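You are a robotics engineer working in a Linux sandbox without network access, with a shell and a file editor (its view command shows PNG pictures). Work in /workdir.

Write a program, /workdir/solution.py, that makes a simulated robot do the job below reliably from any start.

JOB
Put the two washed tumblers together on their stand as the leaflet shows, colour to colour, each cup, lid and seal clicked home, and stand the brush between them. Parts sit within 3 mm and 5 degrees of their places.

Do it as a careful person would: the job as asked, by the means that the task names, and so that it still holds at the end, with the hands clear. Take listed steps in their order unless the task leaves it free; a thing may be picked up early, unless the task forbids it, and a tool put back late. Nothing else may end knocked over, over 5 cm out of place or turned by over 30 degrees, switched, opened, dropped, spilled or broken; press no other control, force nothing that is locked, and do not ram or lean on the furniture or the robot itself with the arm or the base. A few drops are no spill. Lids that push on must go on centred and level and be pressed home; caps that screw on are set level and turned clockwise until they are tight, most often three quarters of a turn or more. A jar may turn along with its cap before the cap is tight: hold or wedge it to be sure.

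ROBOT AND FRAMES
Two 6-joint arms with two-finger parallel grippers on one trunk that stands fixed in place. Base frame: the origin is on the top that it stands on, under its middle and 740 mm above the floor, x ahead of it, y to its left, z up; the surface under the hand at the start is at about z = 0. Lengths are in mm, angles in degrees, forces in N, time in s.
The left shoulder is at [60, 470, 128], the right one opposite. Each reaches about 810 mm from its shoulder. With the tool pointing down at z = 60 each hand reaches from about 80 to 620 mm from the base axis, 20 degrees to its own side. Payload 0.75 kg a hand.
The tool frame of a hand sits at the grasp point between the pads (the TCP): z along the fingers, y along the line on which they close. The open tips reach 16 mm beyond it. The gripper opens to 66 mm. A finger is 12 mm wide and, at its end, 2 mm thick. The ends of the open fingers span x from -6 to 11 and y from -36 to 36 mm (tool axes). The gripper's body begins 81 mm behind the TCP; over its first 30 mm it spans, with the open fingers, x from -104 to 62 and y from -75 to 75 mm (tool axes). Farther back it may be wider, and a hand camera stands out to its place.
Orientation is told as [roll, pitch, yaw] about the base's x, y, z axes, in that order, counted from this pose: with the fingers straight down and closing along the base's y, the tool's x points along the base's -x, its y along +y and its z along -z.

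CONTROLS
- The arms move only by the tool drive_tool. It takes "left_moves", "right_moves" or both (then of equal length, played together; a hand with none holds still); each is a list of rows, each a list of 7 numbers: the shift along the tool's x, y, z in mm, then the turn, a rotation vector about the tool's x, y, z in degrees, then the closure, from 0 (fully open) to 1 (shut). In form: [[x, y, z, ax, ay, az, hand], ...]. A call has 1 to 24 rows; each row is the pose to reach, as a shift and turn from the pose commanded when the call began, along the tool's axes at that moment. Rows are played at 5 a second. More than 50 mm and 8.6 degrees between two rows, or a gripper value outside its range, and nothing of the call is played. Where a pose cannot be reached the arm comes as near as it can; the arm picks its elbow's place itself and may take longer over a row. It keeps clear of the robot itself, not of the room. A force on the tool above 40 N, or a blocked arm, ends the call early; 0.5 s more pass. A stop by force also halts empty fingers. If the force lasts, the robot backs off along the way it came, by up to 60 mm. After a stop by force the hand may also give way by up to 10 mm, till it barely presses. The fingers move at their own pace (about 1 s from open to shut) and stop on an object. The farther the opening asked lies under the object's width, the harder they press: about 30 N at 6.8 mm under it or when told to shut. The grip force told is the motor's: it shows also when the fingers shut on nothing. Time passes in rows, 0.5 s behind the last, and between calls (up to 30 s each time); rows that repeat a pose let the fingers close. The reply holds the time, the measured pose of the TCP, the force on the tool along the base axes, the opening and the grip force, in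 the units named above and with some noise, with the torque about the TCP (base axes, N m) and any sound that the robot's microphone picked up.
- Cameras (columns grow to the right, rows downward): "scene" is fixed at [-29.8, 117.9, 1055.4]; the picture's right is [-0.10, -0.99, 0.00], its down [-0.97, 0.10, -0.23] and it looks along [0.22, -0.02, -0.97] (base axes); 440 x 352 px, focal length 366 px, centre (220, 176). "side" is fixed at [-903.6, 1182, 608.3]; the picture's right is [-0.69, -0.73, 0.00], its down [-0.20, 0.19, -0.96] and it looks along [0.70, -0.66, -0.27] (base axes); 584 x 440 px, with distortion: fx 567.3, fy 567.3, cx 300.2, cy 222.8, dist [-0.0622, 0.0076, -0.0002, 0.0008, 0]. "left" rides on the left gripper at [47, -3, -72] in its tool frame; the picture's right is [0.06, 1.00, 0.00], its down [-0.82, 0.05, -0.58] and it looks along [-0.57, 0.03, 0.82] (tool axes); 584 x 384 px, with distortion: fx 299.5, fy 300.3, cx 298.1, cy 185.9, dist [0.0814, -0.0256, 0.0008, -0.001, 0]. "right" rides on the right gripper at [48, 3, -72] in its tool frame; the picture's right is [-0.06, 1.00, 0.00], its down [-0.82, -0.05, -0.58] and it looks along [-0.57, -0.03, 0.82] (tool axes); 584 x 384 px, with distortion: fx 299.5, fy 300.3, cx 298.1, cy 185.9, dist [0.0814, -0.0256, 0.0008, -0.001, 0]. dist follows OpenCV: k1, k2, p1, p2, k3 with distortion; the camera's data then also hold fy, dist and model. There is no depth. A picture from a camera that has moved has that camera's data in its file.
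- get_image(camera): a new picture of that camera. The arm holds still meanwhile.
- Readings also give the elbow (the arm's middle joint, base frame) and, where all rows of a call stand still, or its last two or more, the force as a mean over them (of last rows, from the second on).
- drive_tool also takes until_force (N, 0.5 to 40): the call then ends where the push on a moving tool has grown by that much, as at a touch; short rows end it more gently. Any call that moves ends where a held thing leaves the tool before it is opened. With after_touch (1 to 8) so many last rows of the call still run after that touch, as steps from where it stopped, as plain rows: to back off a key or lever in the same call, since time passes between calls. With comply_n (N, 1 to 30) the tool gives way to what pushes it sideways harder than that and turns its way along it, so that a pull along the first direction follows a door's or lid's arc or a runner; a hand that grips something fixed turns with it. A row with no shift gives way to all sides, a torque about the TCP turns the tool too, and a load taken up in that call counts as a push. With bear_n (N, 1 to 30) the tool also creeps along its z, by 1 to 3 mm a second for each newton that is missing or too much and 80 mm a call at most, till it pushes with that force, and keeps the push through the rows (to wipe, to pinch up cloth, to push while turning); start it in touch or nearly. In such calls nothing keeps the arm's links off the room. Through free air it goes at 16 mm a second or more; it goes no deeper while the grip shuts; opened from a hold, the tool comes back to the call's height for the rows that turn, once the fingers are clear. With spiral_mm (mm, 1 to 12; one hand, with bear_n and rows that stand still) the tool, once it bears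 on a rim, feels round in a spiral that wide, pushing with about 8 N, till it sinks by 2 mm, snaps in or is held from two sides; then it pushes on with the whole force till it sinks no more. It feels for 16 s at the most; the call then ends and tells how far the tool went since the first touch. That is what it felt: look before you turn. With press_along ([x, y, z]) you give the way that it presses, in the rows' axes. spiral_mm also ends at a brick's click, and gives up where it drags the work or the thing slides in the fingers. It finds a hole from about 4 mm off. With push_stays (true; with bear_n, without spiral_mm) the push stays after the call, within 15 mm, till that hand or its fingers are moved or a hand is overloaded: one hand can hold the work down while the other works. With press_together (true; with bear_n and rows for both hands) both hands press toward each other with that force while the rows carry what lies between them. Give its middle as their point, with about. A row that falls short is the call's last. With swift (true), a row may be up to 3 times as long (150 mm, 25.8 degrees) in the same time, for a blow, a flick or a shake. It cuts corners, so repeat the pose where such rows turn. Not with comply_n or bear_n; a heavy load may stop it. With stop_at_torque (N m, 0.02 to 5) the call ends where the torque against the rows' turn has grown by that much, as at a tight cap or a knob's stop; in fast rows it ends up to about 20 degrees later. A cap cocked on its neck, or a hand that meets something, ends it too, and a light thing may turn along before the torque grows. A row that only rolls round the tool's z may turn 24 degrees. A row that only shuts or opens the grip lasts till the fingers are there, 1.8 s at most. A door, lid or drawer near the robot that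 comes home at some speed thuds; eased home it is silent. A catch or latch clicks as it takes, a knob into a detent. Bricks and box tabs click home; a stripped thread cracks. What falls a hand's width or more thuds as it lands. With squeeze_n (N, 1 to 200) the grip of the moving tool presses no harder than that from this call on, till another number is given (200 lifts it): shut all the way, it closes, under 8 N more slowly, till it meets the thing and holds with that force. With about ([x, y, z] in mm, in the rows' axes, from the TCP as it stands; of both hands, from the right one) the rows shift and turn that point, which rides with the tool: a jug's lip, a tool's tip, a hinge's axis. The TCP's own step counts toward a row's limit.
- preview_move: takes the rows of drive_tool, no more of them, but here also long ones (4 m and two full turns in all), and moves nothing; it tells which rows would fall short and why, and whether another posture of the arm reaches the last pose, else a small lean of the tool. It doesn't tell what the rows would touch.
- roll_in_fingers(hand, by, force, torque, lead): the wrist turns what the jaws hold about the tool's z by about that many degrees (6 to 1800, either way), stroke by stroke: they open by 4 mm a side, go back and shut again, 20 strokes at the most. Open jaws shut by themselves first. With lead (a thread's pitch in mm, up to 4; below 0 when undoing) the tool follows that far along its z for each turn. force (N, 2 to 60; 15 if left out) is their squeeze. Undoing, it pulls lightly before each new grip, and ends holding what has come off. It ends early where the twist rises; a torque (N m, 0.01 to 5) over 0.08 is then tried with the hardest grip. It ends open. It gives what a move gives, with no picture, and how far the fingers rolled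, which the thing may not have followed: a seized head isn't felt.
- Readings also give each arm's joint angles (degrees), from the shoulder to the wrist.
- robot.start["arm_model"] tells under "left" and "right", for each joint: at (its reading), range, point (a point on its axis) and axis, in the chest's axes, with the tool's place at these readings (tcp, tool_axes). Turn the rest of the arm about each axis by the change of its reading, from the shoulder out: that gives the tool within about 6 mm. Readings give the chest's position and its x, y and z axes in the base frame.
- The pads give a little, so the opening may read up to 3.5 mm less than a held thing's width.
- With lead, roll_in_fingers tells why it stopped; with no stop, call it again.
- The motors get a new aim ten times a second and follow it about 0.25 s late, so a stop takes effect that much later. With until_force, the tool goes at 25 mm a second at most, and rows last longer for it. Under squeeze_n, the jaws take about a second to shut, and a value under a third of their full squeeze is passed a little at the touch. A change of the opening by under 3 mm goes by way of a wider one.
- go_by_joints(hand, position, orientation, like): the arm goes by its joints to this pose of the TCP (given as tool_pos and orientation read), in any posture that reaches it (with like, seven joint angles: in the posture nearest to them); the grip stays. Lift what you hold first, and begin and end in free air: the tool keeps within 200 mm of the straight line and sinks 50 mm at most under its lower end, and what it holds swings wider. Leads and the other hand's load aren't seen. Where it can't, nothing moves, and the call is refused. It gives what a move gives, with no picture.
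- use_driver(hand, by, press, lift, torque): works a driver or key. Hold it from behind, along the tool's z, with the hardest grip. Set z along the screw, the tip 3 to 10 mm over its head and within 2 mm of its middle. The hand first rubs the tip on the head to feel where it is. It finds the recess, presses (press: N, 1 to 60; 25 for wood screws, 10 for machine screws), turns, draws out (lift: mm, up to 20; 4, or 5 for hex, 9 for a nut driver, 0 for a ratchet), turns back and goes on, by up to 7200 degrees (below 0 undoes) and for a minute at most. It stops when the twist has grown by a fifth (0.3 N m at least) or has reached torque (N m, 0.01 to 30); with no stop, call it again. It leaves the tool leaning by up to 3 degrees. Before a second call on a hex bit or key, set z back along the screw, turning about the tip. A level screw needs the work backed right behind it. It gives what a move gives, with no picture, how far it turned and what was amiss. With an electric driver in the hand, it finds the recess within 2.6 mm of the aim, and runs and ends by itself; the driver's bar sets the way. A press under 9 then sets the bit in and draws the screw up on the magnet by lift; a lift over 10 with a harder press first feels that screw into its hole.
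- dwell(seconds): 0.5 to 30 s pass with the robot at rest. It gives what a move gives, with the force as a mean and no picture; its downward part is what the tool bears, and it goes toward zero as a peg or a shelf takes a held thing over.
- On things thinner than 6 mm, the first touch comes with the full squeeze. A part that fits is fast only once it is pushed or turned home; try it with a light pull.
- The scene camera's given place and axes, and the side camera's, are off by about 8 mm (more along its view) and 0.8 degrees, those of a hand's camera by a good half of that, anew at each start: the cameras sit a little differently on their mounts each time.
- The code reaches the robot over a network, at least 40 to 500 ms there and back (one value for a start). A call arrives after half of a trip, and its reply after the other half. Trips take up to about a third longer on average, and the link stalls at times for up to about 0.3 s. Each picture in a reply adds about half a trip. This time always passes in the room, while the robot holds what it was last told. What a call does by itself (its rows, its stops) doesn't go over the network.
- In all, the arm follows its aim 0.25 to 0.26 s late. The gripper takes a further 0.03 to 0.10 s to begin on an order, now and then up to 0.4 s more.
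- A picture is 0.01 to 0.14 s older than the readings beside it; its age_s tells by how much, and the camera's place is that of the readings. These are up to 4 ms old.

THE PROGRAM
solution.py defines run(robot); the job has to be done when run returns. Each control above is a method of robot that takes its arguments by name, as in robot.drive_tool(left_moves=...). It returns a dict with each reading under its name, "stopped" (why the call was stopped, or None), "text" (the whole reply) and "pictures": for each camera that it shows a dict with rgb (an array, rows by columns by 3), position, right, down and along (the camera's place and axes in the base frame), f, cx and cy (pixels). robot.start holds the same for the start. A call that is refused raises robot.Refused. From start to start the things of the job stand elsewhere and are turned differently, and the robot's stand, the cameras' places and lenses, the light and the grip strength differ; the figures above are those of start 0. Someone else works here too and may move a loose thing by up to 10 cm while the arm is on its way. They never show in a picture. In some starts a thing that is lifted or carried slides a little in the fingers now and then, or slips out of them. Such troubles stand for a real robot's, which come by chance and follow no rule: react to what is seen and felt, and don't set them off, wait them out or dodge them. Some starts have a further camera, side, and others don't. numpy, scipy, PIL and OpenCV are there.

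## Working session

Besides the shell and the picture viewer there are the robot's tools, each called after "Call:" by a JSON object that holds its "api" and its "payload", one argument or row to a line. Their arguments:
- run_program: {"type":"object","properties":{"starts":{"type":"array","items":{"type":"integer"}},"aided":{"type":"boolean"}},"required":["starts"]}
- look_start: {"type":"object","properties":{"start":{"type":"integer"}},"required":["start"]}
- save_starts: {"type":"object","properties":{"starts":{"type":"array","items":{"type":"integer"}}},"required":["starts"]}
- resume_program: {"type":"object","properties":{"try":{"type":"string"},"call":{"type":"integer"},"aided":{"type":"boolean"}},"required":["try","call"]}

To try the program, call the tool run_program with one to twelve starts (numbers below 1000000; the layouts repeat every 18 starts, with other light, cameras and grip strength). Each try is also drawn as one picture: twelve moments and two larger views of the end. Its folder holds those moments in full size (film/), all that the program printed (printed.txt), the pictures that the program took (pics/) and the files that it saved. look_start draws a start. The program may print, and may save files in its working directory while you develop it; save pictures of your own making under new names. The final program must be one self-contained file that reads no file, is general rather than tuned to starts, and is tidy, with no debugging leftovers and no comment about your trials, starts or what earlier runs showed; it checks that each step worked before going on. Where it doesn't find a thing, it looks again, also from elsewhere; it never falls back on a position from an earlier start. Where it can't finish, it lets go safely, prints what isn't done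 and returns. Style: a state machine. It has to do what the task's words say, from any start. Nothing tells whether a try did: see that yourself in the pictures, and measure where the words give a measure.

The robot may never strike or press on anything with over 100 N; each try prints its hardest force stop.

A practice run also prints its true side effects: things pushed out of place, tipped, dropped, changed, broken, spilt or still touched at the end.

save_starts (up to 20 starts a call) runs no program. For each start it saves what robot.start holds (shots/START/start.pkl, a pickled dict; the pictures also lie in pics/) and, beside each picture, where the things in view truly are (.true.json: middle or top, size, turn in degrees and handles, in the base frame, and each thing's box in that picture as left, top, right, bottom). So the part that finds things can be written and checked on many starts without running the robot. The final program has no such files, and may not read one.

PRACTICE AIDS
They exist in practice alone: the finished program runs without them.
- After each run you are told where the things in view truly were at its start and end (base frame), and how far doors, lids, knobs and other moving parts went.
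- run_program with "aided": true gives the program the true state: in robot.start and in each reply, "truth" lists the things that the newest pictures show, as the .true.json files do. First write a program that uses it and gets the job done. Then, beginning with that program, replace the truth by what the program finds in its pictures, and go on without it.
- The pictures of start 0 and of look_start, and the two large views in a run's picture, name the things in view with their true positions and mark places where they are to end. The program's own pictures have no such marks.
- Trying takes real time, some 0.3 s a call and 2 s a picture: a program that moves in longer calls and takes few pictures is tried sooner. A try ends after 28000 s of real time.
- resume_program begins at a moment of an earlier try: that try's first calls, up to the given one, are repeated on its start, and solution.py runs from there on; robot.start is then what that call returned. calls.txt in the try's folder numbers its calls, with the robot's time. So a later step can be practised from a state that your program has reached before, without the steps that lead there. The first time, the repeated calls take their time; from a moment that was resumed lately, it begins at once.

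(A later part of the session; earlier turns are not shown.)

```bash
cd /workdir && cat src/a_geometry.py src/b_shapes.py src/c_picture.py
```

```text
"""Puts two tumblers together on their stand, colour to colour, and stands the brush between them.

The hands' cameras find the things by fitting their outlines, and one Kalman filter follows the things and the
errors of the soft arms. The class Job is the state machine. For each part, in the leaflet's order, it goes through
    choose, prepare, approach, grasp, lift, carry, aim, insert, release, check
with the other hand watching. A part that is gone leads to search or hunt, one that has not clicked to tighten,
a leaning rod to straighten, and any trouble to recover. Lengths are in mm, angles in degrees, forces in N.
"""
import contextlib
import copy
import functools
import itertools
import re
from dataclasses import dataclass, replace

import cv2
import numpy as np
from scipy.sparse.csgraph import dijkstra
from scipy.spatial.distance import cdist
from scipy.spatial.transform import Rotation

# ---------------------------------------------------------------- geometry

UP = np.array([0., 0., 1.])
FINGERS_DOWN = np.diag([-1., 1., -1.])


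def unit(v):
    return v / np.maximum(np.linalg.norm(v, axis=-1, keepdims=True), 1e-9)


def turn(axis, degrees):
    """Rotation matrix about coordinate axis 0, 1 or 2."""
    c, s = np.cos(np.radians(degrees)), np.sin(np.radians(degrees))
    i, j = (axis + 1) % 3, (axis + 2) % 3
    m = np.eye(3)
    m[i, i], m[i, j], m[j, i], m[j, j] = c, -s, s, c
    return m


def pose(position=(0, 0, 0), rotation=None):
    m = np.eye(4)
    m[:3, 3] = position
    if rotation is not None:
        m[:3, :3] = rotation
    return m


def inverse(m):
    return pose(-m[:3, :3].T @ m[:3, 3], m[:3, :3].T)


def apply(m, points):
    return np.asarray(points, float) @ m[:3, :3].T + m[:3, 3]


def raised(m, dz):
    return pose(UP * dz) @ m


def step_pose(step):
    """Pose of a six-vector: shift in mm, then rotation vector in degrees."""
    return pose(step[:3], cv2.Rodrigues(np.radians(step[3:]).astype(float))[0])


def pose_step(m):
    return np.r_[m[:3, 3], Rotation.from_matrix(m[:3, :3]).as_rotvec(degrees=True)]


def adjoint(m):
    """Carries a small six-vector step from frame m into the frame that m is given in."""
    (x, y, z), r = np.radians(m[:3, 3]), m[:3, :3]
    a = np.zeros((6, 6))
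    a[:3, :3] = a[3:, 3:] = r
    a[:3, 3:] = np.array([[0, -z, y], [z, 0, -x], [-y, x, 0]]) @ r
    return a


def bearing(v):
    return np.degrees(np.arctan2(v[1], v[0]))


def angle_between(a, b):
    return np.degrees(np.arccos(np.clip(unit(a) @ unit(b), -1, 1)))


def leaning(heading, lean):
    """Tool rotation with level jaws, the fingers leaning from straight down toward heading."""
    return turn(2, heading) @ turn(1, -lean) @ FINGERS_DOWN


# -------------------------------------------------------------- kinematics

SHOULDER = {'left': np.array([60., 470., 128.]), 'right': np.array([60., -470., 128.])}
JOINT_SIGN = {'left': np.array([-1., 1, 1, -1, 1, -1]), 'right': np.ones(6)}
JOINT_AXIS = (2, 1, 1, 2, 1, 2)
LINKS = np.array([[0, 0, 0], [59.55, 0, 300], [0, 0, 0], [0, 0, 300], [0, 0, 0], [0, 0, 199.7]])
JOINT_LOW = np.array([-170., -95., 22., -168., 12., -170.])
JOINT_HIGH = np.array([170., 65., 165., 168., 121., 170.])


def forward(side, q, twists=False):
    """Tool pose for joint angles; on request also each joint's step per degree."""
    p, r, columns = SHOULDER[side], np.eye(3), []
    for axis, sign, angle, link in zip(JOINT_AXIS, JOINT_SIGN[side], q, LINKS):
        if twists:
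            columns.append(adjoint(pose(p, r))[:, 3 + axis] * sign)
        r = r @ turn(axis, sign * angle)
        p = p + r @ link
    return (pose(p, r), np.array(columns).T) if twists else pose(p, r)


def backward(side, tool):
    """Joint angles for a tool pose (elbow up, wrist bent forward), or None out of reach."""
    upper, fore = np.linalg.norm(LINKS[1]), LINKS[3, 2]
    crook = np.arctan2(LINKS[1, 0], LINKS[1, 2])
    wrist = tool[:3, 3] - tool[:3, 2] * LINKS[5, 2] - SHOULDER[side]
    c = (wrist @ wrist - upper ** 2 - fore ** 2) / (2 * upper * fore)
    if abs(c) > 1:
        return None
    bend = np.arccos(c)
    lift = np.arctan2(np.hypot(*wrist[:2]), wrist[2]) - np.arctan2(fore * np.sin(bend), upper + fore * c)
    arm = np.r_[bearing(wrist), np.degrees([lift - crook, bend + crook])]
    m = (turn(2, arm[0]) @ turn(1, arm[1] + arm[2])).T @ tool[:3, :3]
    hand = np.degrees([np.arctan2(m[1, 2], m[0, 2]), np.arccos(np.clip(m[2, 2], -1, 1)),
                       np.arctan2(m[2, 1], -m[2, 0])])
    return np.r_[arm, hand] * JOINT_SIGN[side]


def elbow_at(side, q):
    return SHOULDER[side] + turn(2, q[0] * JOINT_SIGN[side][0]) @ turn(1, q[1]) @ LINKS[1]


def joint_margin(q):
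    return -1. if q is None else min((q - JOINT_LOW).min(), (JOINT_HIGH - q).min())


def joint_load(side, q):
    """Rough share of the arm's weight that each joint bears."""
    elbow = turn(2, q[0] * JOINT_SIGN[side][0]) @ turn(1, q[1] + q[2])
    hand = np.cross(forward(side, q)[:3, 2], -UP)
    pitch = hand @ (elbow @ turn(2, q[3] * JOINT_SIGN[side][3]))[:, 1]
    fore = np.sin(np.radians(q[1] + q[2]))
    return np.array([0, .55 * np.sin(np.radians(q[1] + 11)) + .35 * fore + .1 * pitch,
                     .75 * fore + .25 * pitch, hand @ elbow[:, 2] * JOINT_SIGN[side][3], pitch, 0])


# ------------------------------------------------------------------ shapes

class Turned:
    """A turned solid: its (radius, height) outline, a paint for each stretch, and its marked corners."""

    def __init__(self, outline, paints, marked=(), at=(0, 0, 0)):
        self.corner = np.array(outline, float)
        self.run = np.roll(self.corner, -1, 0) - self.corner
        self.normal = unit(self.run[:, ::-1] * [1, -1])
        self.paints, self.marked, self.at = paints, marked, np.array(at, float)
        self.radius, self.height = self.corner.max(0)
        around = np.radians(np.arange(0, 360, 30))
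        self.hull = np.vstack([self.ring(self.corner[i], around) for i in range(len(self.corner))]) + self.at

    @staticmethod
    def ring(rz, angles):
        rz = np.broadcast_to(rz, (len(angles), 2))
        return np.c_[rz[:, 0] * np.cos(angles), rz[:, 0] * np.sin(angles), rz[:, 1]]

    def facing(self, stretch, rz, angles, eye):
        """How squarely a stretch faces the eye at these angles, times the distance."""
        across = eye[0] * np.cos(angles) + eye[1] * np.sin(angles)
        return self.normal[stretch, 0] * (across - rz[0]) + self.normal[stretch, 1] * (eye[2] - rz[1])

    def edges(self, eye, spacing):
        """Yields points, tangents and outward directions of the edges that can show from the eye."""
        eye = eye - self.at
        for i, rz in enumerate(self.corner):
            if rz[0] > 0:
                a = np.linspace(0, 2 * np.pi, int(np.clip(2 * np.pi * rz[0] / spacing, 16, 120)), False)
                before, after = self.facing(i - 1, rz, a, eye), self.facing(i, rz, a, eye)
                convex = self.run[i - 1] @ self.normal[i] > 0
                a = a[(before * after < 0) & convex | (i in self.marked) & (np.maximum(before, after) > 0)]
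                yield (self.ring(rz, a) + self.at, self.ring((1, 0), a + np.pi / 2),
                       self.ring(unit(self.normal[i - 1] + self.normal[i]), a))
            count = int(np.linalg.norm(self.run[i]) / spacing)
            if self.normal[i, 0] > .7 and count:
                grazing = (rz[0] - self.normal[i, 1] * (eye[2] - rz[1]) / self.normal[i, 0]) / np.hypot(*eye[:2])
                if abs(grazing) < 1:
                    a = np.arctan2(eye[1], eye[0]) + np.repeat([1, -1], count) * np.arccos(grazing)
                    along = np.tile(np.arange(count) + .5, 2)[:, None] / count
                    yield (self.ring(rz + along * self.run[i], a) + self.at,
                           self.ring(unit(self.run[i]), a), self.ring(self.normal[i], a))

    def patches(self, eye):
        """Yields painted points that face the eye, with their paint and apparent area."""
        eye = eye - self.at
        around = np.arctan2(eye[1], eye[0]) + np.radians(np.arange(0, 360, 24))
        for i, paint in enumerate(self.paints):
            length = np.linalg.norm(self.run[i])
            count = int(length / 16) + 1
            for j in range(count * (paint != '.')):
                rz = self.corner[i] + self.run[i] * (j + .5) / count
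                square = self.facing(i, rz, around, eye) / np.linalg.norm(eye - UP * rz[1])
                best = square > np.clip(.7 * square.max(), .12, .4)
                yield (self.ring(rz + .3 * self.normal[i], around[best]) + self.at, paint,
                       square[best] * rz[0] * length / count)

    def hides(self, points, eye):
        """Which of the lines of sight from the points to the eye pass through the solid."""
        start, sight = (points - self.at)[:, None], (eye - points)[:, None]
        rise = np.where(self.run[:, 1] == 0, .02, self.run[:, 1])
        slope = self.run[:, 0] / rise
        r0, dr = self.corner[:, 0] + slope * (start[..., 2] - self.corner[:, 1]), slope * sight[..., 2]
        a = (sight[..., :2] ** 2).sum(-1) - dr ** 2
        b = (sight[..., :2] * start[..., :2]).sum(-1) - r0 * dr
        square = b * b - a * ((start[..., :2] ** 2).sum(-1) - r0 ** 2)
        t = (np.array([1, -1])[:, None, None] * np.sqrt(np.abs(square)) - b) / np.where(a == 0, 1e-9, a)
        share = (start[..., 2] + t * sight[..., 2] - self.corner[:, 1]) / rise
        return ((square > 0) & (t > 0) & (t < 1) & (share >= 0) & (share <= 1)).any((0, 2))


class Flat:
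    """Straight edges, and painted points between them."""

    def __init__(self, lines, paint='.', points=np.zeros((0, 3)), area=0.):
        self.lines, self.paint, self.points, self.area = np.array(lines, float), paint, np.array(points, float), area
        self.hull = self.lines.reshape(-1, 3)

    def edges(self, eye, spacing):
        for start, end in self.lines:
            along = np.linspace(.06, .94, int(np.linalg.norm(end - start) / spacing / 1.5) + 2)[:, None]
            yield start + along * (end - start), unit(end - start) + 0 * along, UP + 0 * along

    def patches(self, eye):
        if len(self.points):
            yield self.points, self.paint, np.full(len(self.points), self.area)

    def hides(self, points, eye):
        return np.zeros(len(points), bool)


class Shape:
    """Pieces in one frame. A rod also has ends, each a paint, the height where it stops and the way on."""

    def __init__(self, *pieces, ends=()):
        self.pieces, self.ends = pieces, ends
        self.hull = np.vstack([piece.hull for piece in pieces])
        self.middle = (self.hull.min(0) + self.hull.max(0)) / 2
        self.reach = np.linalg.norm(self.hull - self.middle, axis=1).max()
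        self.radius, self.height = np.hypot(*self.hull[:, :2].T).max(), self.hull[:, 2].max()
        self.girth_doubt = 0 if isinstance(pieces[0], Flat) else 30 / self.radius

    def edges(self, eye):
        spacing = max(np.linalg.norm(eye - self.middle) / 75, .8)
        return [np.vstack(x) for x in zip(*(e for piece in self.pieces for e in piece.edges(eye, spacing)))]

    def patches(self, eye):
        found = [p for piece in self.pieces for p in piece.patches(eye)]
        return (np.vstack([np.zeros((0, 3))] + [points for points, _, _ in found]),
                np.array([PAINTS.index(paint) for points, paint, _ in found for _ in points], int),
                np.concatenate([np.zeros(0)] + [area for _, _, area in found]))


PAINTS = 'topwnld'                  # teal, orange, pale orange, wood, neutral, lighter or darker than all round
COLOURS = ('teal', 'orange')
BOARD, BOARD_TOP = np.array([100., 48.]), 12.      # half the board's length and width, and its height
RING_AT = {'teal': (-56, -5.9, BOARD_TOP), 'orange': (56, -5.9, BOARD_TOP)}
TUBE_AT = (0, 31.4, BOARD_TOP)
OUTLINES = {
    'ring': ([(30.55, 0), (35.4, 0), (35.4, 12.4), (32.45, 12.4), (30.55, 10.5)], '.ccc.', (0, 1)),
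    'boot': ([(0, 0), (27.9, 0), (29.4, 2.4), (29.5, 30), (27.05, 30), (25.7, 4.3), (0, 4.3)], 'c.c.cc.', (3, 4)),
    'cup': ([(0, 0), (22.4, 0), (24.6, 2.3), (24.6, 25), (26, 45), (28.1, 65), (29, 80), (28.9, 96.5),
             (28.9, 105), (26.7, 105), (20, 4), (0, 4)], 'c.ccccc.....', (7,)),
    'lid': ([(0, 10), (9.1, 10), (9.1, 0), (23.3, 0), (25.1, 2.2), (25.1, 8.65), (29.4, 8.65), (29.4, 19.55),
             (27.95, 21.9), (10.7, 21.9), (9.1, 20.4), (9.1, 11), (0, 11)], '..c..cc.c....', (2, 10)),
    'seal': ([(0, 9), (4.85, 9), (4.85, 0), (7.4, 0), (8.4, 1.7), (8.4, 7.85), (13.4, 7.85), (13.4, 16.7), (12, 19),
              (7.05, 19), (4.85, 15.8), (4.85, 10), (0, 10)], '..c..cc.c....', (2, 9)),
    'straw': ([(0, 0), (4, 0), (4, 170), (0, 170)], '.c..', ()),
    'brush': ([(0, 0), (3.4, 0), (4.8, 2), (4.8, 112), (2.1, 115.7), (0, 115.7)], '..n...', ()),
    'bristles': ([(0, 134.3), (1, 134.3), (4.3, 137), (4.3, 172), (1, 174.3), (0, 174.3)], '..n...', ()),
}
RESTS = {'stand': (0,), 'boot': (0, 90, 180), 'cup': (0, 87, 180), 'lid': (0, 90, 180), 'seal': (0, 51, 90, 180),
         'straw': (90,), 'brush': (90,)}        # the tilts at which a thing can rest on the table


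def paint_of(kind, colour):
    return 'p' if colour == 'orange' and kind in ('boot', 'seal') else colour[:1] or 'l'


def turned(kind, colour='', at=(0, 0, 0)):
    outline, paints, marked = OUTLINES[kind]
    return Turned(outline, paints.replace('c', paint_of(kind, colour)), marked, at)


def part_shape(kind, colour):
    if kind == 'brush':
        return Shape(turned(kind), turned('bristles'), ends=[('d', 134.5, -1), ('d', 174, 1)])
    return Shape(turned(kind, colour), ends=[(colour[0], 0, -1), (colour[0], 170, 1)] if kind == 'straw' else ())


def stand_shape():
    corners = [(*BOARD * side, BOARD_TOP - .5) for side in ((-1, -1), (1, -1), (1, 1), (-1, 1))]
    wood = [(x, y, BOARD_TOP + .3) for x in (-88, -57, -20, 20, 57, 88) for y in (-43, -6, 40)
            if y != -6 or abs(x) == 57]
    board = Flat(list(zip(corners, np.roll(corners, 1, 0))), 'w', wood, 90)
    tube = Turned([(6.2, 0), (10.2, 0), (10.2, 45.8), (6.2, 45.8)], '.w..', (3,), TUBE_AT)
    return Shape(board, tube, *(turned('ring', colour, RING_AT[colour]) for colour in COLOURS))


def finger_shape(width):
    """The edges of the two fingers that their own camera sees."""
    lines = np.array([[(-15.9, 3.9, -23), (-1.65, -.1, 15.8)], [(-1.65, -.1, 15.8), (8.4, -.07, 15.8)],
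                      [(8.4, 1.3, 15.8), (16, 19, -23)]]) + [0, width / 2, 0]
    return Shape(Flat(np.vstack([lines, lines * [1, -1, 1]])))


def slab(near, far):
    """Corners of a block between two cross-sections, each (x from, x to, y from, y to, z)."""
    return np.array([(x, y, s[4]) for s in (near, far) for x in s[:2] for y in s[2:4]], float)


def hand_blocks(width):
    """The hand as blocks in the tool frame: four for the fingers, then carriage, rail, camera, bracket, wrist."""
    half = width / 2
    finger = [slab((-1.7, 8.4, 0, 1.5, 15.8), (-16, 16, 3.9, 19, -23)) + [0, half, 0],
              slab((-16, 16, 3.9, 19, -23), (-27, 25, 6, 24, -46)) + [0, half, 0]]
    return finger + [f * [1, -1, 1] for f in finger] + [
        slab((-28, 33, -half - 26, half + 26, -44), (-28, 33, -half - 32, half + 32, -72)),
        slab((-27, 27, -75, 75, -72), (-27, 27, -75, 75, -102)),
        slab((27, 62, -16, 16, -66), (27, 62, -16, 16, -100)),
        slab((-104, -27, -24, 24, -81), (-104, -27, -24, 24, -128)),
        slab((-35, 35, -42, 42, -102), (-35, 35, -42, 42, -230))]


@functools.lru_cache
def hand_points(width):
    """Points over the hand's surface, and the berth that each should keep from things."""
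    points = []
    for block in hand_blocks(width):
        corners = block.reshape(2, 2, 2, 3)
        spacing = 30 if block[0, 2] < -100 else 16
        shares = [np.linspace(0, 1, int(np.abs(np.diff(corners, axis=i)).max() / spacing) + 2) for i in range(3)]
        blend = np.einsum('ia,jb,kc,abcx->ijkx', *(np.c_[1 - s, s] for s in shares), corners)
        outer = np.ones(blend.shape[:3], bool)
        outer[1:-1, 1:-1, 1:-1] = False
        points.append(blend[outer])
    points = np.vstack(points)
    return points, np.interp(points[:, 2], [-45, 8], [8, 0])


# ---------------------------------------------------------------- pictures

def camera_pose(data):
    u, _, vt = np.linalg.svd(np.c_[data['right'], data['down'], data['along']])
    return pose(data['position'], u @ vt)


class Lens:
    def __init__(self, data):
        self.size = np.array(data['rgb'].shape[1::-1])
        self.focal = np.array([data['f'], data.get('fy', data['f'])])
        self.centre = np.array([data['cx'], data['cy']])
        self.dist = np.array(data.get('dist', np.zeros(5)), float)

    def project(self, points):
        xy = points[..., :2] / np.maximum(points[..., 2:], 1)
        x, y = xy[..., 0], xy[..., 1]
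        k1, k2, p1, p2, k3 = self.dist
        r2 = np.minimum(x * x + y * y, 2.5)
        skew = np.stack([2 * p1 * x * y + p2 * (r2 + 2 * x * x), 2 * p2 * x * y + p1 * (r2 + 2 * y * y)], -1)
        bent = xy * (1 + r2 * (k1 + r2 * (k2 + r2 * k3)))[..., None] + skew * (r2 < 2.5)[..., None]
        return bent * self.focal + self.centre

    def rays(self, pixels):
        flat = cv2.undistortPoints(((pixels - self.centre) / self.focal).reshape(-1, 1, 2), np.eye(3), self.dist)
        return np.c_[flat[:, 0], np.ones(len(flat))]

    def cover(self, mask, points, grow):
        """Fills the outline of camera-frame points into the mask, grown by some pixels."""
        points = points[points[:, 2] > 8]
        if len(points) > 2:
            hull = cv2.convexHull(np.clip(self.project(points), -5000, 5000).round().astype(np.int32))
            cv2.fillConvexPoly(mask, hull, 1)
            cv2.polylines(mask, [hull], True, 1, 2 * grow)

    def lookup(self, maps, layers, pixels):
        """Values of stacked maps at the pixels; the maps' border stands for all that lies outside."""
        at = np.clip(pixels + .5, 0, self.size - 1).astype(int)
        return maps[layers, at[..., 1], at[..., 0]]


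class Picture:
    """A picture's paint masks and edges."""
    DIRECTIONS, GAMMA = 8, 1.6
    OPPONENT = np.array([[20 / 3] * 3, [30, -30, 0], [0, 30, -30]], np.float32).T

    def __init__(self, data):
        self.lens = Lens(data)
        smooth = cv2.GaussianBlur(data['rgb'].astype(np.float32), (0, 0), .7) + 4
        chroma = -np.diff(np.log(smooth), axis=2)
        light = smooth.mean(2)
        usable = (light > 25) & (light < 235)
        grey = np.zeros(2)
        for spread in (.4, .15, .08):
            plain = usable & (np.linalg.norm(chroma - grey, axis=2) < spread)
            grey = np.median(chroma[plain], axis=0) if plain.any() else grey
        red, yellow = np.moveaxis(chroma - grey, 2, 0)
        self.light = light
        standing_out = light / cv2.blur(light, (41, 41))
        ridge = light / cv2.morphologyEx(light, cv2.MORPH_OPEN, np.ones((41, 41), np.uint8))
        neutral = (.35 - np.hypot(red, yellow)) / .1
        washed_out = (smooth.max(2) > 252) & (smooth.min(2) < 235)
        red = red * (1 + 1.5 * washed_out)
        orange = np.minimum((red - .17) / .12, (yellow - .04) / .1)
        paints = np.array([(-red - .1) / .12, np.minimum(orange, (red - .3 * yellow - .14) / .12),
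                           np.minimum(orange, (red - .5 * yellow - .02) / .06),
                           np.minimum((red + yellow - .2) / .2, (.55 - red) / .1), neutral,
                           np.minimum(np.minimum(standing_out - 1.05, ridge - 1.2) / .15, neutral),
                           np.minimum((.97 - standing_out) / .12, neutral)])
        # overlit orange looks yellow, and glare may hide any colour
        paints[1:3] = np.maximum(paints[1:3], (smooth[..., 0] > 252) * (yellow - .08) / .1)
        paints[:3] = np.maximum(paints[:3], .58 * (smooth.min(2) > 235))
        self.paints = self.framed(np.clip(paints, 0, 1))
        balance = np.exp([-grey[0], 0, grey[1]]).astype(np.float32)
        self.linear = cv2.GaussianBlur(((data['rgb'] + np.float32(4)) * balance) ** self.GAMMA, (0, 0), .7)
        opponent = np.sqrt(smooth * balance) @ self.OPPONENT
        dx, dy = (cv2.Sobel(opponent, cv2.CV_32F, *order, scale=1 / 8) for order in ((1, 0), (0, 1)))
        total = (dx * dx + dy * dy).sum(2) + 1e-6
        self.grain = max(float(np.sqrt(np.median(total))), .8)
        strength = np.sqrt(np.clip((np.sqrt(total) / self.grain - 2) / 6, 0, 1))
        layers = []
        for a in np.arange(self.DIRECTIONS) * np.pi / self.DIRECTIONS:
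            share = ((dx * np.float32(np.cos(a)) + dy * np.float32(np.sin(a))) ** 2).sum(2) / total
            layers.append(strength * np.clip(share * 5 - 3.7, 0, 1))
        self.edges = [self.framed(np.array([cv2.GaussianBlur(layer, (0, 0), blur) for layer in layers]))
                      for blur in (1., 3.)]

    @staticmethod
    def framed(maps):
        maps[:, [0, -1]] = maps[:, :, [0, -1]] = 0
        return maps

    def nearest_edges(self, pixels, normals, reach):
        """For each pixel the offset along its normal to the likeliest edge, and whether there is one.

        The edge is sought in nearly linear light, where blur does not shift it.
        """
        offsets = np.arange(-reach - 1, reach + 1.01, .5)
        line = pixels[:, None] + normals[:, None] * offsets[:, None]
        values = 0
        for aside in (-1, 0, 1):
            at = (line + aside * (normals[:, None, ::-1] * [1, -1])).astype(np.float32)
            values = values + cv2.remap(self.linear, at, None, cv2.INTER_LINEAR, borderMode=cv2.BORDER_REPLICATE) / 3
        power = .5 / self.GAMMA
        values = power * values * values.mean(1, keepdims=True) ** (power - 1) @ self.OPPONENT
        slope = np.linalg.norm(values[:, 2:] - values[:, :-2], axis=2) / self.grain
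        before, here, after = slope[:, :-2], slope[:, 1:-1], slope[:, 2:]
        offsets = offsets[2:-2]
        merit = ((here >= after) & (here > before) & (here > 2.5)) * np.minimum(here, 15)
        merit = merit * np.exp(-1.4 * (offsets / reach) ** 2)
        best = np.arange(len(pixels)), merit.argmax(1)
        fine = .25 * (before[best] - after[best]) / np.minimum(before[best] - 2 * here[best] + after[best], -1e-6)
        return offsets[best[1]] + fine, merit[best] > 0
```

```bash
cd /workdir && cat src/d_estimate.py src/e_arm.py
```

```text
# -------------------------------------------------------------- estimation

class Belief:
    """One Kalman filter over the errors of the arms and the poses of all things."""

    def __init__(self):
        self.nodes, self.cov = [], np.zeros((0, 0))

    def add(self, node, sigma):
        first = len(self.cov)
        self.cov = np.pad(self.cov, (0, len(sigma)))
        index = np.arange(first, len(self.cov))
        self.cov[index, index] = np.square(sigma)
        if node not in self.nodes:
            self.nodes.append(node)
        return index

    def update(self, jacobian, fit):
        cross = self.cov @ jacobian.T
        gain = cross @ np.linalg.inv(np.eye(6) + fit.information @ (jacobian @ cross + fit.noise))
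        self.cov -= gain @ fit.information @ cross.T
        self.cov = (self.cov + self.cov.T) / 2
        for node in self.nodes:
            node.correct(gain @ fit.evidence)


class Node:
    """A frame whose pose on its parent (the table, if there is none) is being estimated."""

    def __init__(self, belief, parent=None, local=np.eye(4), sigma=(0,) * 6):
        self.belief, self.parent, self.local = belief, parent, local
        self.index = belief.add(self, sigma)

    def frame(self):
        return self.parent.frame() @ self.local if self.parent else self.local

    def jacobian(self):
        columns = self.parent.jacobian() if self.parent else np.zeros((6, len(self.belief.cov)))
        columns[:, self.index] += adjoint(self.frame())
        return columns

    def correct(self, change):
        self.local = self.local @ step_pose(change[self.index])

    def doubt(self, sigma, about):
        """Covariance of the node's own step, for deviations told in the frame about."""
        spread = adjoint(inverse(self.frame()) @ about) * np.array(sigma)
        return spread @ spread.T

    def loosen(self, cov):
        self.belief.cov[np.ix_(self.index, self.index)] += cov

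    def fade(self, share):
        self.belief.cov[self.index] *= share
        self.belief.cov[:, self.index] *= share


class Flange(Node):
    """The true tool frame: the joint readings plus their offsets and flex, and a small wandering rest."""
    WANDER = np.array([.5, .5, .4, .1, .1, .1])

    def __init__(self, belief, side, q):
        super().__init__(belief, sigma=self.WANDER)
        self.side, self.q, self.error = side, q, np.zeros(12)
        self.error_index = belief.add(self, [1.5, 1.5, 1.5, 2, 2, 2.5, 0, .7, .7, .7, .7, 0])

    def offsets(self, q):
        return self.error[:6] + self.error[6:] * joint_load(self.side, q)

    def frame(self, q=None):
        q = self.q if q is None else q
        return forward(self.side, q + self.offsets(q)) @ self.local

    def readings_for(self, frame):
        q = backward(self.side, frame @ inverse(self.local))
        return None if q is None else q - self.offsets(q)

    def jacobian(self):
        columns = super().jacobian()
        twists = forward(self.side, self.q + self.offsets(self.q), True)[1]
        columns[:, self.error_index] = np.hstack([twists, twists * joint_load(self.side, self.q)])
        return columns

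    def correct(self, change):
        super().correct(change)
        self.error = self.error + change[self.error_index]

    def moved_to(self, q):
        share = np.exp(-np.linalg.norm(q - self.q) / 15)
        self.q, self.local = q, step_pose(pose_step(self.local) * share)
        self.fade(share)
        self.loosen(np.diag((1 - share ** 2) * self.WANDER ** 2))
        drifting = self.error_index[:6]
        self.belief.cov[drifting, drifting] += (1 - share) * .02 ** 2


class Thing(Node):
    """Something in the scene.

    It is known once found, missed when not where it was, fast when it cannot shift on its parent,
    and stray when it has fallen and may lie anyhow.
    """

    def __init__(self, belief, kind, colour, shape):
        super().__init__(belief)
        self.kind, self.colour, self.shape = kind, colour, shape
        self.name = f'{colour} {kind}'.strip()
        self.known = self.missed = self.fast = self.stray = False
        self.pivot = pose(shape.middle)

    def put(self, parent, frame, sigma, pivot=None):
        """Starts the estimate afresh. Deviations are told about the pivot, along its axes."""
        self.parent, self.local = parent, inverse(parent.frame()) @ frame if parent else frame
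        self.pivot = inverse(frame) @ (pose(apply(frame, self.shape.middle)) if pivot is None else pivot)
        self.known, self.missed, self.fast, self.stray = True, False, False, self.stray and parent is None
        self.fade(0)
        self.loosen(self.spread(sigma))

    def spread(self, sigma):
        return self.doubt(sigma, self.frame() @ self.pivot)

    def lost(self):
        return not self.known or self.missed and self.parent is None

    def middle(self):
        return apply(self.frame(), self.shape.middle)

    def loose(self):
        return self.parent is None and self.kind != 'stand'

    def held(self):
        return self.parent is not None and self.parent.kind == 'fingers'

    def rests_on(self, other):
        return self.parent is other or isinstance(self.parent, Thing) and self.parent.rests_on(other)


class View:
    """What a camera at some pose can see: hands are masked out, things hide each other."""

    def __init__(self, lens, camera, blocks, things):
        self.lens, self.camera = lens, camera
        self.mask = np.zeros(lens.size[::-1], np.uint8)
        for block in blocks:
            lens.cover(self.mask, apply(inverse(camera), block), 4)
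        cv2.rectangle(self.mask, (0, 0), tuple(int(n) - 1 for n in lens.size), 1, 6)
        self.placed = [(thing, thing.frame()) for thing in things]

    def open_to_view(self, thing, frame, points):
        """Which points of the thing are in the picture and unhidden, and which are not hidden by itself."""
        eye = self.camera[:3, 3]
        seen = apply(inverse(self.camera) @ frame, points)
        local_eye = apply(inverse(frame), eye)
        free = ~np.any([piece.hides(points, local_eye) for piece in thing.shape.pieces], 0)
        shown = free & (seen[:, 2] > 20) & (self.lens.lookup(self.mask[None], 0, self.lens.project(seen)) == 0)
        for other, at in self.placed:
            if other is not thing and shown.any():
                middle = apply(at, other.shape.middle) - eye
                sight = unit(apply(frame, points) - eye)
                near = shown & (np.linalg.norm(np.cross(sight, middle), axis=1) < other.shape.reach)
                if near.any():
                    there, its_eye = apply(inverse(at) @ frame, points[near]), apply(inverse(at), eye)
                    shown[near] = ~np.any([piece.hides(there, its_eye) for piece in other.shape.pieces], 0)
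        return shown, free

    def edges(self, thing, frame):
        """The thing's edge points that show, their tangents and outward directions, and their share of its outline."""
        points, tangents, outward = thing.shape.edges(apply(inverse(frame), self.camera[:3, 3]))
        shown, free = self.open_to_view(thing, frame, points + .4 * outward)
        return points[shown], tangents[shown], outward[shown], shown.sum() / max(free.sum(), 1)

    def patches(self, thing, frame):
        points, paints, areas = thing.shape.patches(apply(inverse(frame), self.camera[:3, 3]))
        shown = self.open_to_view(thing, frame, points)[0] if len(points) else []
        return points[shown], paints[shown], areas[shown]


class Fit:
    """Fits a thing's edges to a picture, from a guess with a covariance, and scores the result."""

    def __init__(self, picture, view, thing, frame, cov, propped=False):
        self.picture, self.view, self.thing, self.frame = picture, view, thing, frame
        self.step, self.information, self.evidence = np.zeros(6), np.zeros((6, 6)), np.zeros(6)
        self.relative = inverse(view.camera) @ frame
        self.scale = picture.lens.focal[0] / max(apply(self.relative, thing.shape.middle)[2], 50)
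        error = adjoint(pose(thing.shape.middle)) * np.repeat([.15 + .35 / self.scale, .15], 3)
        self.noise = error @ error.T            # what a picture is off by, however well it is fitted
        self.cov = cov + self.noise
        self.edge = self.paint = self.score = 0.
        self.paints_seen, self.propped = 0, propped
        self.sample()

    def result(self):
        return self.frame @ step_pose(self.step)

    def sample(self):
        self.points, self.tangents, self.outward, self.shown = self.view.edges(self.thing, self.result())
        self.usable = len(self.points) >= 12

    def pixels(self, points):
        return self.picture.lens.project(apply(self.relative @ step_pose(self.step), points))

    def outline(self):
        pixels = self.pixels(self.points)
        return pixels, unit(self.pixels(self.points + .5 * self.tangents) - pixels)[:, ::-1] * [1, -1]

    def jacobian(self, points, directions):
        """How far the points move along picture directions, per step of the thing."""
        relative = self.relative @ step_pose(self.step)
        seen = apply(relative, points)
        pull = np.c_[directions, -(directions * seen[:, :2]).sum(1) / seen[:, 2]]
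        pull = (pull * self.picture.lens.focal[0] / seen[:, 2:]) @ relative[:3, :3]
        return np.c_[pull, np.radians(np.cross(points, pull))]

    def search(self, effort=1.):
        """Tries poses drawn from the covariance, ever closer round the best; returns that one's merit."""
        picture, lookup = self.picture, self.picture.lens.lookup
        few = slice(None, None, len(self.points) // 60 + 1)
        pixels, normals = (x[few] for x in self.outline())
        layers = np.round(np.arctan2(normals[:, 1], normals[:, 0]) / np.pi * picture.DIRECTIONS).astype(int)
        patches, paints, areas = self.view.patches(self.thing, self.result())
        some = slice(None, None, len(patches) // 30 + 1)
        points = np.vstack([self.points[few], patches[some]])
        values, vectors = np.linalg.eigh(self.cov)
        root = vectors * np.sqrt(np.maximum(values, 0))
        motion = self.jacobian(np.repeat(points, 2, 0), np.tile(np.eye(2), (len(points), 1))) @ root
        _, sizes, modes = np.linalg.svd(motion / np.sqrt(len(points)), full_matrices=False)
        if sizes[0] < 1.2:
            return 1.
        motion, start = (motion @ modes.T).T.astype(np.float32), self.pixels(points).astype(np.float32)
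        count = int(np.clip(effort * 20 * np.prod(1 + sizes / 2.5), 150, 6000 * effort))
        random, best = np.random.default_rng(0), np.zeros((1, 6))
        for level, spread in ((1, 1.4), (1, np.minimum(3.5 / sizes, .7)), (0, np.minimum(2 / sizes, .5)),
                              (0, np.minimum(1 / sizes, .3))):
            tries = np.vstack([best, best[np.arange(count) % len(best)] + random.normal(size=(count, 6)) * spread])
            moved = start + (tries.astype(np.float32) @ motion).reshape(len(tries), -1, 2)
            merit = lookup(picture.edges[level], layers % picture.DIRECTIONS, moved[:, :len(pixels)]).mean(1)
            if len(patches):
                share = lookup(picture.paints, paints[some], moved[:, len(pixels):]) @ areas[some] / areas[some].sum()
                merit = merit * (.1 + share)
            merit = merit * np.exp(-.015 * (tries ** 2).sum(1))
            best, count = tries[np.argsort(-merit)[:count // 60 + 2]], max(count // 2, 150)
        self.step = self.step + root @ modes.T @ best[0]
        self.sample()
        return merit.max()

    def refine(self):
        """Draws the outline onto the nearest edges.

        Shading makes a thing look thicker or thinner, so its girth at either end is fitted along with its pose.
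        """
        blur, swell = np.hypot(.2, .12 * self.scale), np.zeros(2)
        for reach in (7, 5, 4, 3, 2, 2, 1.5):
            if reach in (4, 1.5):
                self.sample()
            if not self.usable:
                return self
            pixels, normals = self.outline()
            along = np.clip(self.points[:, 2:] / self.thing.shape.height, 0, 1)
            girth = np.sign(((self.pixels(self.points + .3 * self.outward) - pixels) * normals).sum(1, keepdims=True))
            girth = girth * np.c_[along, 1 - along] * blur * self.thing.shape.girth_doubt
            bias = np.clip(girth @ swell, -3 * blur, 3 * blur)
            offsets, found = self.picture.nearest_edges(pixels + normals * bias[:, None], normals, reach)
            jacobian = self.jacobian(self.points, normals)
            weights = found / (1 + (offsets / (blur + .15 * reach)) ** 2) ** 2 / blur ** 2 * 20 / (len(pixels) + 20)
            to_swell = np.linalg.solve(np.eye(2) + girth.T * weights @ girth, girth.T * weights)
            weighted = jacobian.T * weights - jacobian.T * weights @ girth @ to_swell
            wanted = offsets + bias + jacobian @ self.step
            self.information, self.evidence = weighted @ jacobian, weighted @ wanted
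            self.step = self.cov @ np.linalg.solve(np.eye(6) + self.information @ self.cov, self.evidence)
            swell = to_swell @ (wanted - jacobian @ self.step)
        self.edge = np.mean(found & (np.abs(offsets) < .55 + 1.2 * blur))
        points, paints, areas = self.view.patches(self.thing, self.result())
        match = self.picture.lens.lookup(self.picture.paints, paints, self.pixels(points))
        self.paint = match @ areas / areas.sum() if len(points) > 3 else 1.
        self.paints_seen = np.sum(np.bincount(paints, match) > 2.5)
        clearest = max if self.thing.kind == 'brush' else min       # either end of the bristles will do
        astray = self.thing.parent is None and clearest(self.ends(), default=1) < .2
        self.score = 0. if astray else self.edge * min(1., self.paint / .75)
        return self

    def ends(self):
        """For each end of a rod that shows, how clearly the paint stops there."""
        eye = inverse(self.relative @ step_pose(self.step))[:3, 3]
        for paint, height, way in self.thing.shape.ends:
            points = np.outer(height + way * np.array([-13, -10, -7, 6, 9, 12]), UP)
            if self.view.open_to_view(self.thing, self.result(), points + 9 * unit(eye - points))[0].all():
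                share = self.picture.lens.lookup(self.picture.paints, PAINTS.index(paint), self.pixels(points))
                yield share[:3].mean() - share[3:].mean()

    def solve(self):
        """The fit from the best of a search; or from the guess itself, if a strong edge near by misled the search."""
        direct = copy.copy(self)
        if self.usable:
            self.search()
        return self if self.refine().score > .7 else max(self, direct.refine(), key=lambda fit: fit.score)


# -------------------------------------------------------------------- arms

PAD = np.array([3.4, 0, 11])        # where the fingers bear on a part, in their frame


class Trouble(Exception):
    """A step did not go as planned."""


class Link:
    """Passes calls on to the robot, hands the readings to the arms and keeps the sounds that were heard."""

    def __init__(self, robot):
        self.robot, self.arms, self.sounds = robot, {}, []

    def call(self, control, **arguments):
        try:
            reply = getattr(self.robot, control)(**arguments)
        except self.robot.Refused as refusal:
            raise Trouble(f'{control} was refused: {refusal}') from refusal
        self.sounds += re.findall('snap|pop', str(reply.get('heard', '')))
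        if control != 'get_image':
            stopped = reply['stopped'] or 'out of reach' in reply['text']
            for arm in self.arms.values():
                arm.read(reply)
                arm.aim_known &= not stopped
            if stopped:
                raise Trouble(reply['stopped'] or 'out of reach')
        return reply


class Arm:
    """One arm: its readings, the estimate of its true pose, and its motion."""
    OPEN = 66.
    # reading minus command after a joint has last moved down or up its scale, in degrees
    LAG = np.array([[.2, .5, .9, .25, .35, .2], [-.2, .1, 0., -.25, -.25, -.2]])
    SLACK = np.array([.06, .1, .06, .04, .04, .1])      # smaller turns are not worth making
    GIVE = np.array([.2, .125, .15, .6, .5, 1.])        # degrees per N m

    def __init__(self, link, side, belief):
        self.link, self.side = link, side
        self.closure, self.held = 0., None
        self.learned = np.zeros((2, 6))
        self.read(link.robot.start)
        self.aim, self.aim_known = self.q - self.lag(self.q).mean(0), False
        data = link.robot.start['pictures'][side]
        self.lens, self.mount = Lens(data), inverse(forward(side, self.q)) @ camera_pose(data)
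        self.flange = Flange(belief, side, self.q)
        self.camera = Node(belief, self.flange, self.mount, (3.2, 3.2, 5.5, .5, .5, .5))
        self.fingers = Thing(belief, 'fingers', '', finger_shape(self.OPEN))
        self.fingers.put(self.flange, self.flange.frame(), (.8, .3, .8, .3, .3, .3), self.flange.frame())

    def read(self, reply):
        def told(name):
            return reply[f'{self.side}_{name}']
        rotation = Rotation.from_euler('xyz', told('orientation'), degrees=True).as_matrix() @ FINGERS_DOWN
        self.q = np.delete(told('joint angles'), 2)
        self.q = self.sharpened(pose(told('tool_pos'), rotation))
        self.width = told('grip_width')

    def sharpened(self, tool):
        """The joint readings, made to agree with the more finely told tool pose."""
        near, twists = forward(self.side, self.q, True)
        weight = np.r_[[.4] * 3, np.ones(3), [.2] * 6]
        rows = np.vstack([adjoint(inverse(near)) @ twists, np.eye(6)]) * weight[:, None]
        wanted = np.r_[pose_step(inverse(near) @ tool), np.zeros(6)] * weight
        return self.q + np.linalg.lstsq(rows, wanted, rcond=None)[0]

    def frame(self, q=None):
        """Where the fingers truly are at these readings."""
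        return self.flange.frame(self.q if q is None else q) @ self.fingers.local

    def solve(self, frame):
        """The readings at which the fingers truly are at the frame, or None."""
        q = self.flange.readings_for(frame @ inverse(self.fingers.local))
        return q if joint_margin(q) > 0 else None

    def camera_at(self, frame):
        return frame @ inverse(self.fingers.local) @ self.camera.local

    def blocks(self, frame, width=None):
        return [apply(frame, block) for block in hand_blocks(self.width if width is None else width)]

    def body(self, q, width=OPEN, load=None):
        """Points on the hand, its load and the forearm at readings q, and the berth that each should keep."""
        frame, (points, berth) = self.frame(q), hand_points(round(width))
        load = np.zeros((0, 3)) if load is None else load
        forearm = np.linspace(apply(frame, (0, 0, -200)), elbow_at(self.side, q), 7)
        return (np.vstack([apply(frame, np.vstack([points, load])), forearm]),
                np.r_[berth, np.zeros(len(load)), np.full(len(forearm), 45)])

    def lag(self, q):
        lag = self.LAG + self.learned
        lag[0, 1] += 1.4 * joint_load(self.side, q)[1]
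        return lag

    def send(self, aims):
        """Plays joint commands as rows."""
        for first in range(0, len(aims), 24):
            some, base = aims[first:first + 24], inverse(forward(self.side, self.aim))
            rows = [[*pose_step(base @ forward(self.side, aim)).tolist(), self.closure] for aim in some]
            self.link.call('drive_tool', **{self.side + '_moves': rows})
            self.aim = some[-1]

    def anchor(self):
        """Makes the robot's commanded pose known again, after the start or a stop."""
        if not self.aim_known:
            self.aim = self.q - self.lag(self.q).mean(0)
            tool = forward(self.side, self.aim)
            angles = Rotation.from_matrix(tool[:3, :3] @ FINGERS_DOWN).as_euler('xyz', degrees=True)
            self.link.call('go_by_joints', hand=self.side, position=tool[:3, 3].tolist(),
                           orientation=angles.tolist(), like=np.insert(self.q, 2, 0).tolist())
            self.aim_known = True

    def rows_along(self, aims, pace, ease):
        """Spaces commands along a chain of joint commands: fast in the middle, slow at the ends."""
        steps = [pose_step(inverse(forward(self.side, a)) @ forward(self.side, b)) for a, b in zip(aims, aims[1:])]
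        travelled = np.cumsum([0] + [max(np.linalg.norm(s[:3]), 5.8 * np.linalg.norm(s[3:]), 1e-3) for s in steps])
        marks = [0.]
        while marks[-1] < travelled[-1]:
            marks.append(marks[-1] + min(ease, pace, max(12., .6 * (travelled[-1] - marks[-1]))))
            ease *= 2.2
        marks = travelled[-1] * (1 - np.array(marks[-2::-1]) / marks[-1])
        return list(np.array([np.interp(marks, travelled, joint) for joint in np.transpose(aims)]).T)

    def move(self, *legs, pace=42., ease=8., learn=True):
        """Goes along chains of joint readings, leading each joint by the lag of the way it turns."""
        self.anchor()
        start, q, aim, rows = self.q, self.q, self.aim, []
        way = np.full(6, -1)
        for leg in legs:
            aims = [aim]
            aim = np.r_[q[0] - self.lag(q)[:, 0].mean(), aim[1:]]
            for goal in leg:
                pieces = int(np.abs(goal - q).max() / 3) + 1
                turning = np.abs(goal - q) > self.SLACK
                way = np.where(turning, goal > q, way)
                for share in np.arange(1, pieces + 1) / pieces:
                    between = q + (goal - q) * share
                    aim = np.where(turning, between - self.lag(between)[way, range(6)], aim)
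                    aims.append(aim)
                q = np.where(turning, goal, q)
            rows += self.rows_along(aims, pace, ease)
        self.send(rows)
        for joint in np.flatnonzero((np.abs(self.q - start) > .1) & (way >= 0) & learn):
            self.learned[way[joint], joint] += .6 * np.clip(self.q[joint] - q[joint], -.6, .6)

    def straight(self, goal, start=None):
        """Joint readings along the straight line to the goal, or None if some are out of reach."""
        start = self.frame() if start is None else start
        step = pose_step(inverse(start) @ goal)
        pieces = int(max(np.linalg.norm(step[:3]), 4 * np.linalg.norm(step[3:])) / 15) + 1
        chain = [self.solve(start @ step_pose(step * i / pieces)) for i in range(1, pieces + 1)]
        return None if any(q is None for q in chain) else chain

    def glide(self, goal, pace=20., ease=3., learn=True):
        chain = self.straight(goal)
        if chain is None:
            raise Trouble(f'the {self.side} hand cannot reach its goal')
        self.move(chain, pace=pace, ease=ease, learn=learn)

    def creep(self, point, target):
        """Brings a point that rides on the fingers to a target near by.

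        The big joints stick when they turn back. So the arm only sinks, by the elbow alone where the shoulder
        would have to rise for it, and the wrist does the sideways part.
        """
        off, twists = target - apply(self.frame(), point), self.twists(target)
        sinking = np.array([0, 0, min(off[2], 0), 0, 0, 0])
        step = np.linalg.solve(twists, sinking)
        if step[1] < 0:
            step = np.r_[0, 0, np.linalg.solve(twists[2:, 2:], sinking[2:])]
        aside = off[:2] - twists[:2] @ step
        if np.hypot(*aside) > .4:
            step[3:5] += np.clip(np.linalg.lstsq(twists[:2, 3:5], aside, rcond=.15)[0], -1, 1)
        self.move([self.q + step], pace=10., ease=4., learn=False)

    def settle(self, goal, point, tolerance):
        """Comes to rest with a point that rides on the fingers over its place in the goal, always from above."""
        self.glide(goal)
        for attempt in range(12):
            off, slack = apply(goal, point) - apply(self.frame(), point), .3 * max(attempt - 3, 0)
            if np.hypot(*off[:2]) > 3.5 or off[2] > 2.5 + slack:
                self.glide(raised(goal, 7 * (off[2] > 2.5)))
            elif np.hypot(*off[:2]) > tolerance + slack or -off[2] > max(tolerance, 1.5) + slack:
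                self.creep(point, apply(goal, point) - .25 * off[2] * UP)
            else:
                return
        raise Trouble(f'the {self.side} hand does not come to rest at its goal')

    def twists(self, point):
        """How a point on the hand moves and turns per degree of each joint."""
        return adjoint(pose(-point)) @ forward(self.side, self.q + self.flange.offsets(self.q), True)[1]

    def push(self, rest, force):
        """Commands the soft joints so far beyond the rest command that the fingers bear down with a force."""
        lever = self.twists(apply(self.frame(), PAD))[2]
        self.send([rest - self.GIVE * np.degrees(force * lever) / 1000])

    def relax(self):
        """Takes all load off what the fingers touch."""
        self.anchor()
        self.send(self.rows_along([self.aim, self.q - self.lag(self.q).mean(0)], 25., 25.))

    def set_fingers(self, width):
        self.anchor()
        self.closure = float(np.clip(1 - width / self.OPEN, 0, 1))
        self.send([self.aim] * 2)

    def open_wide(self):
        if self.closure:
            self.set_fingers(self.OPEN)
```

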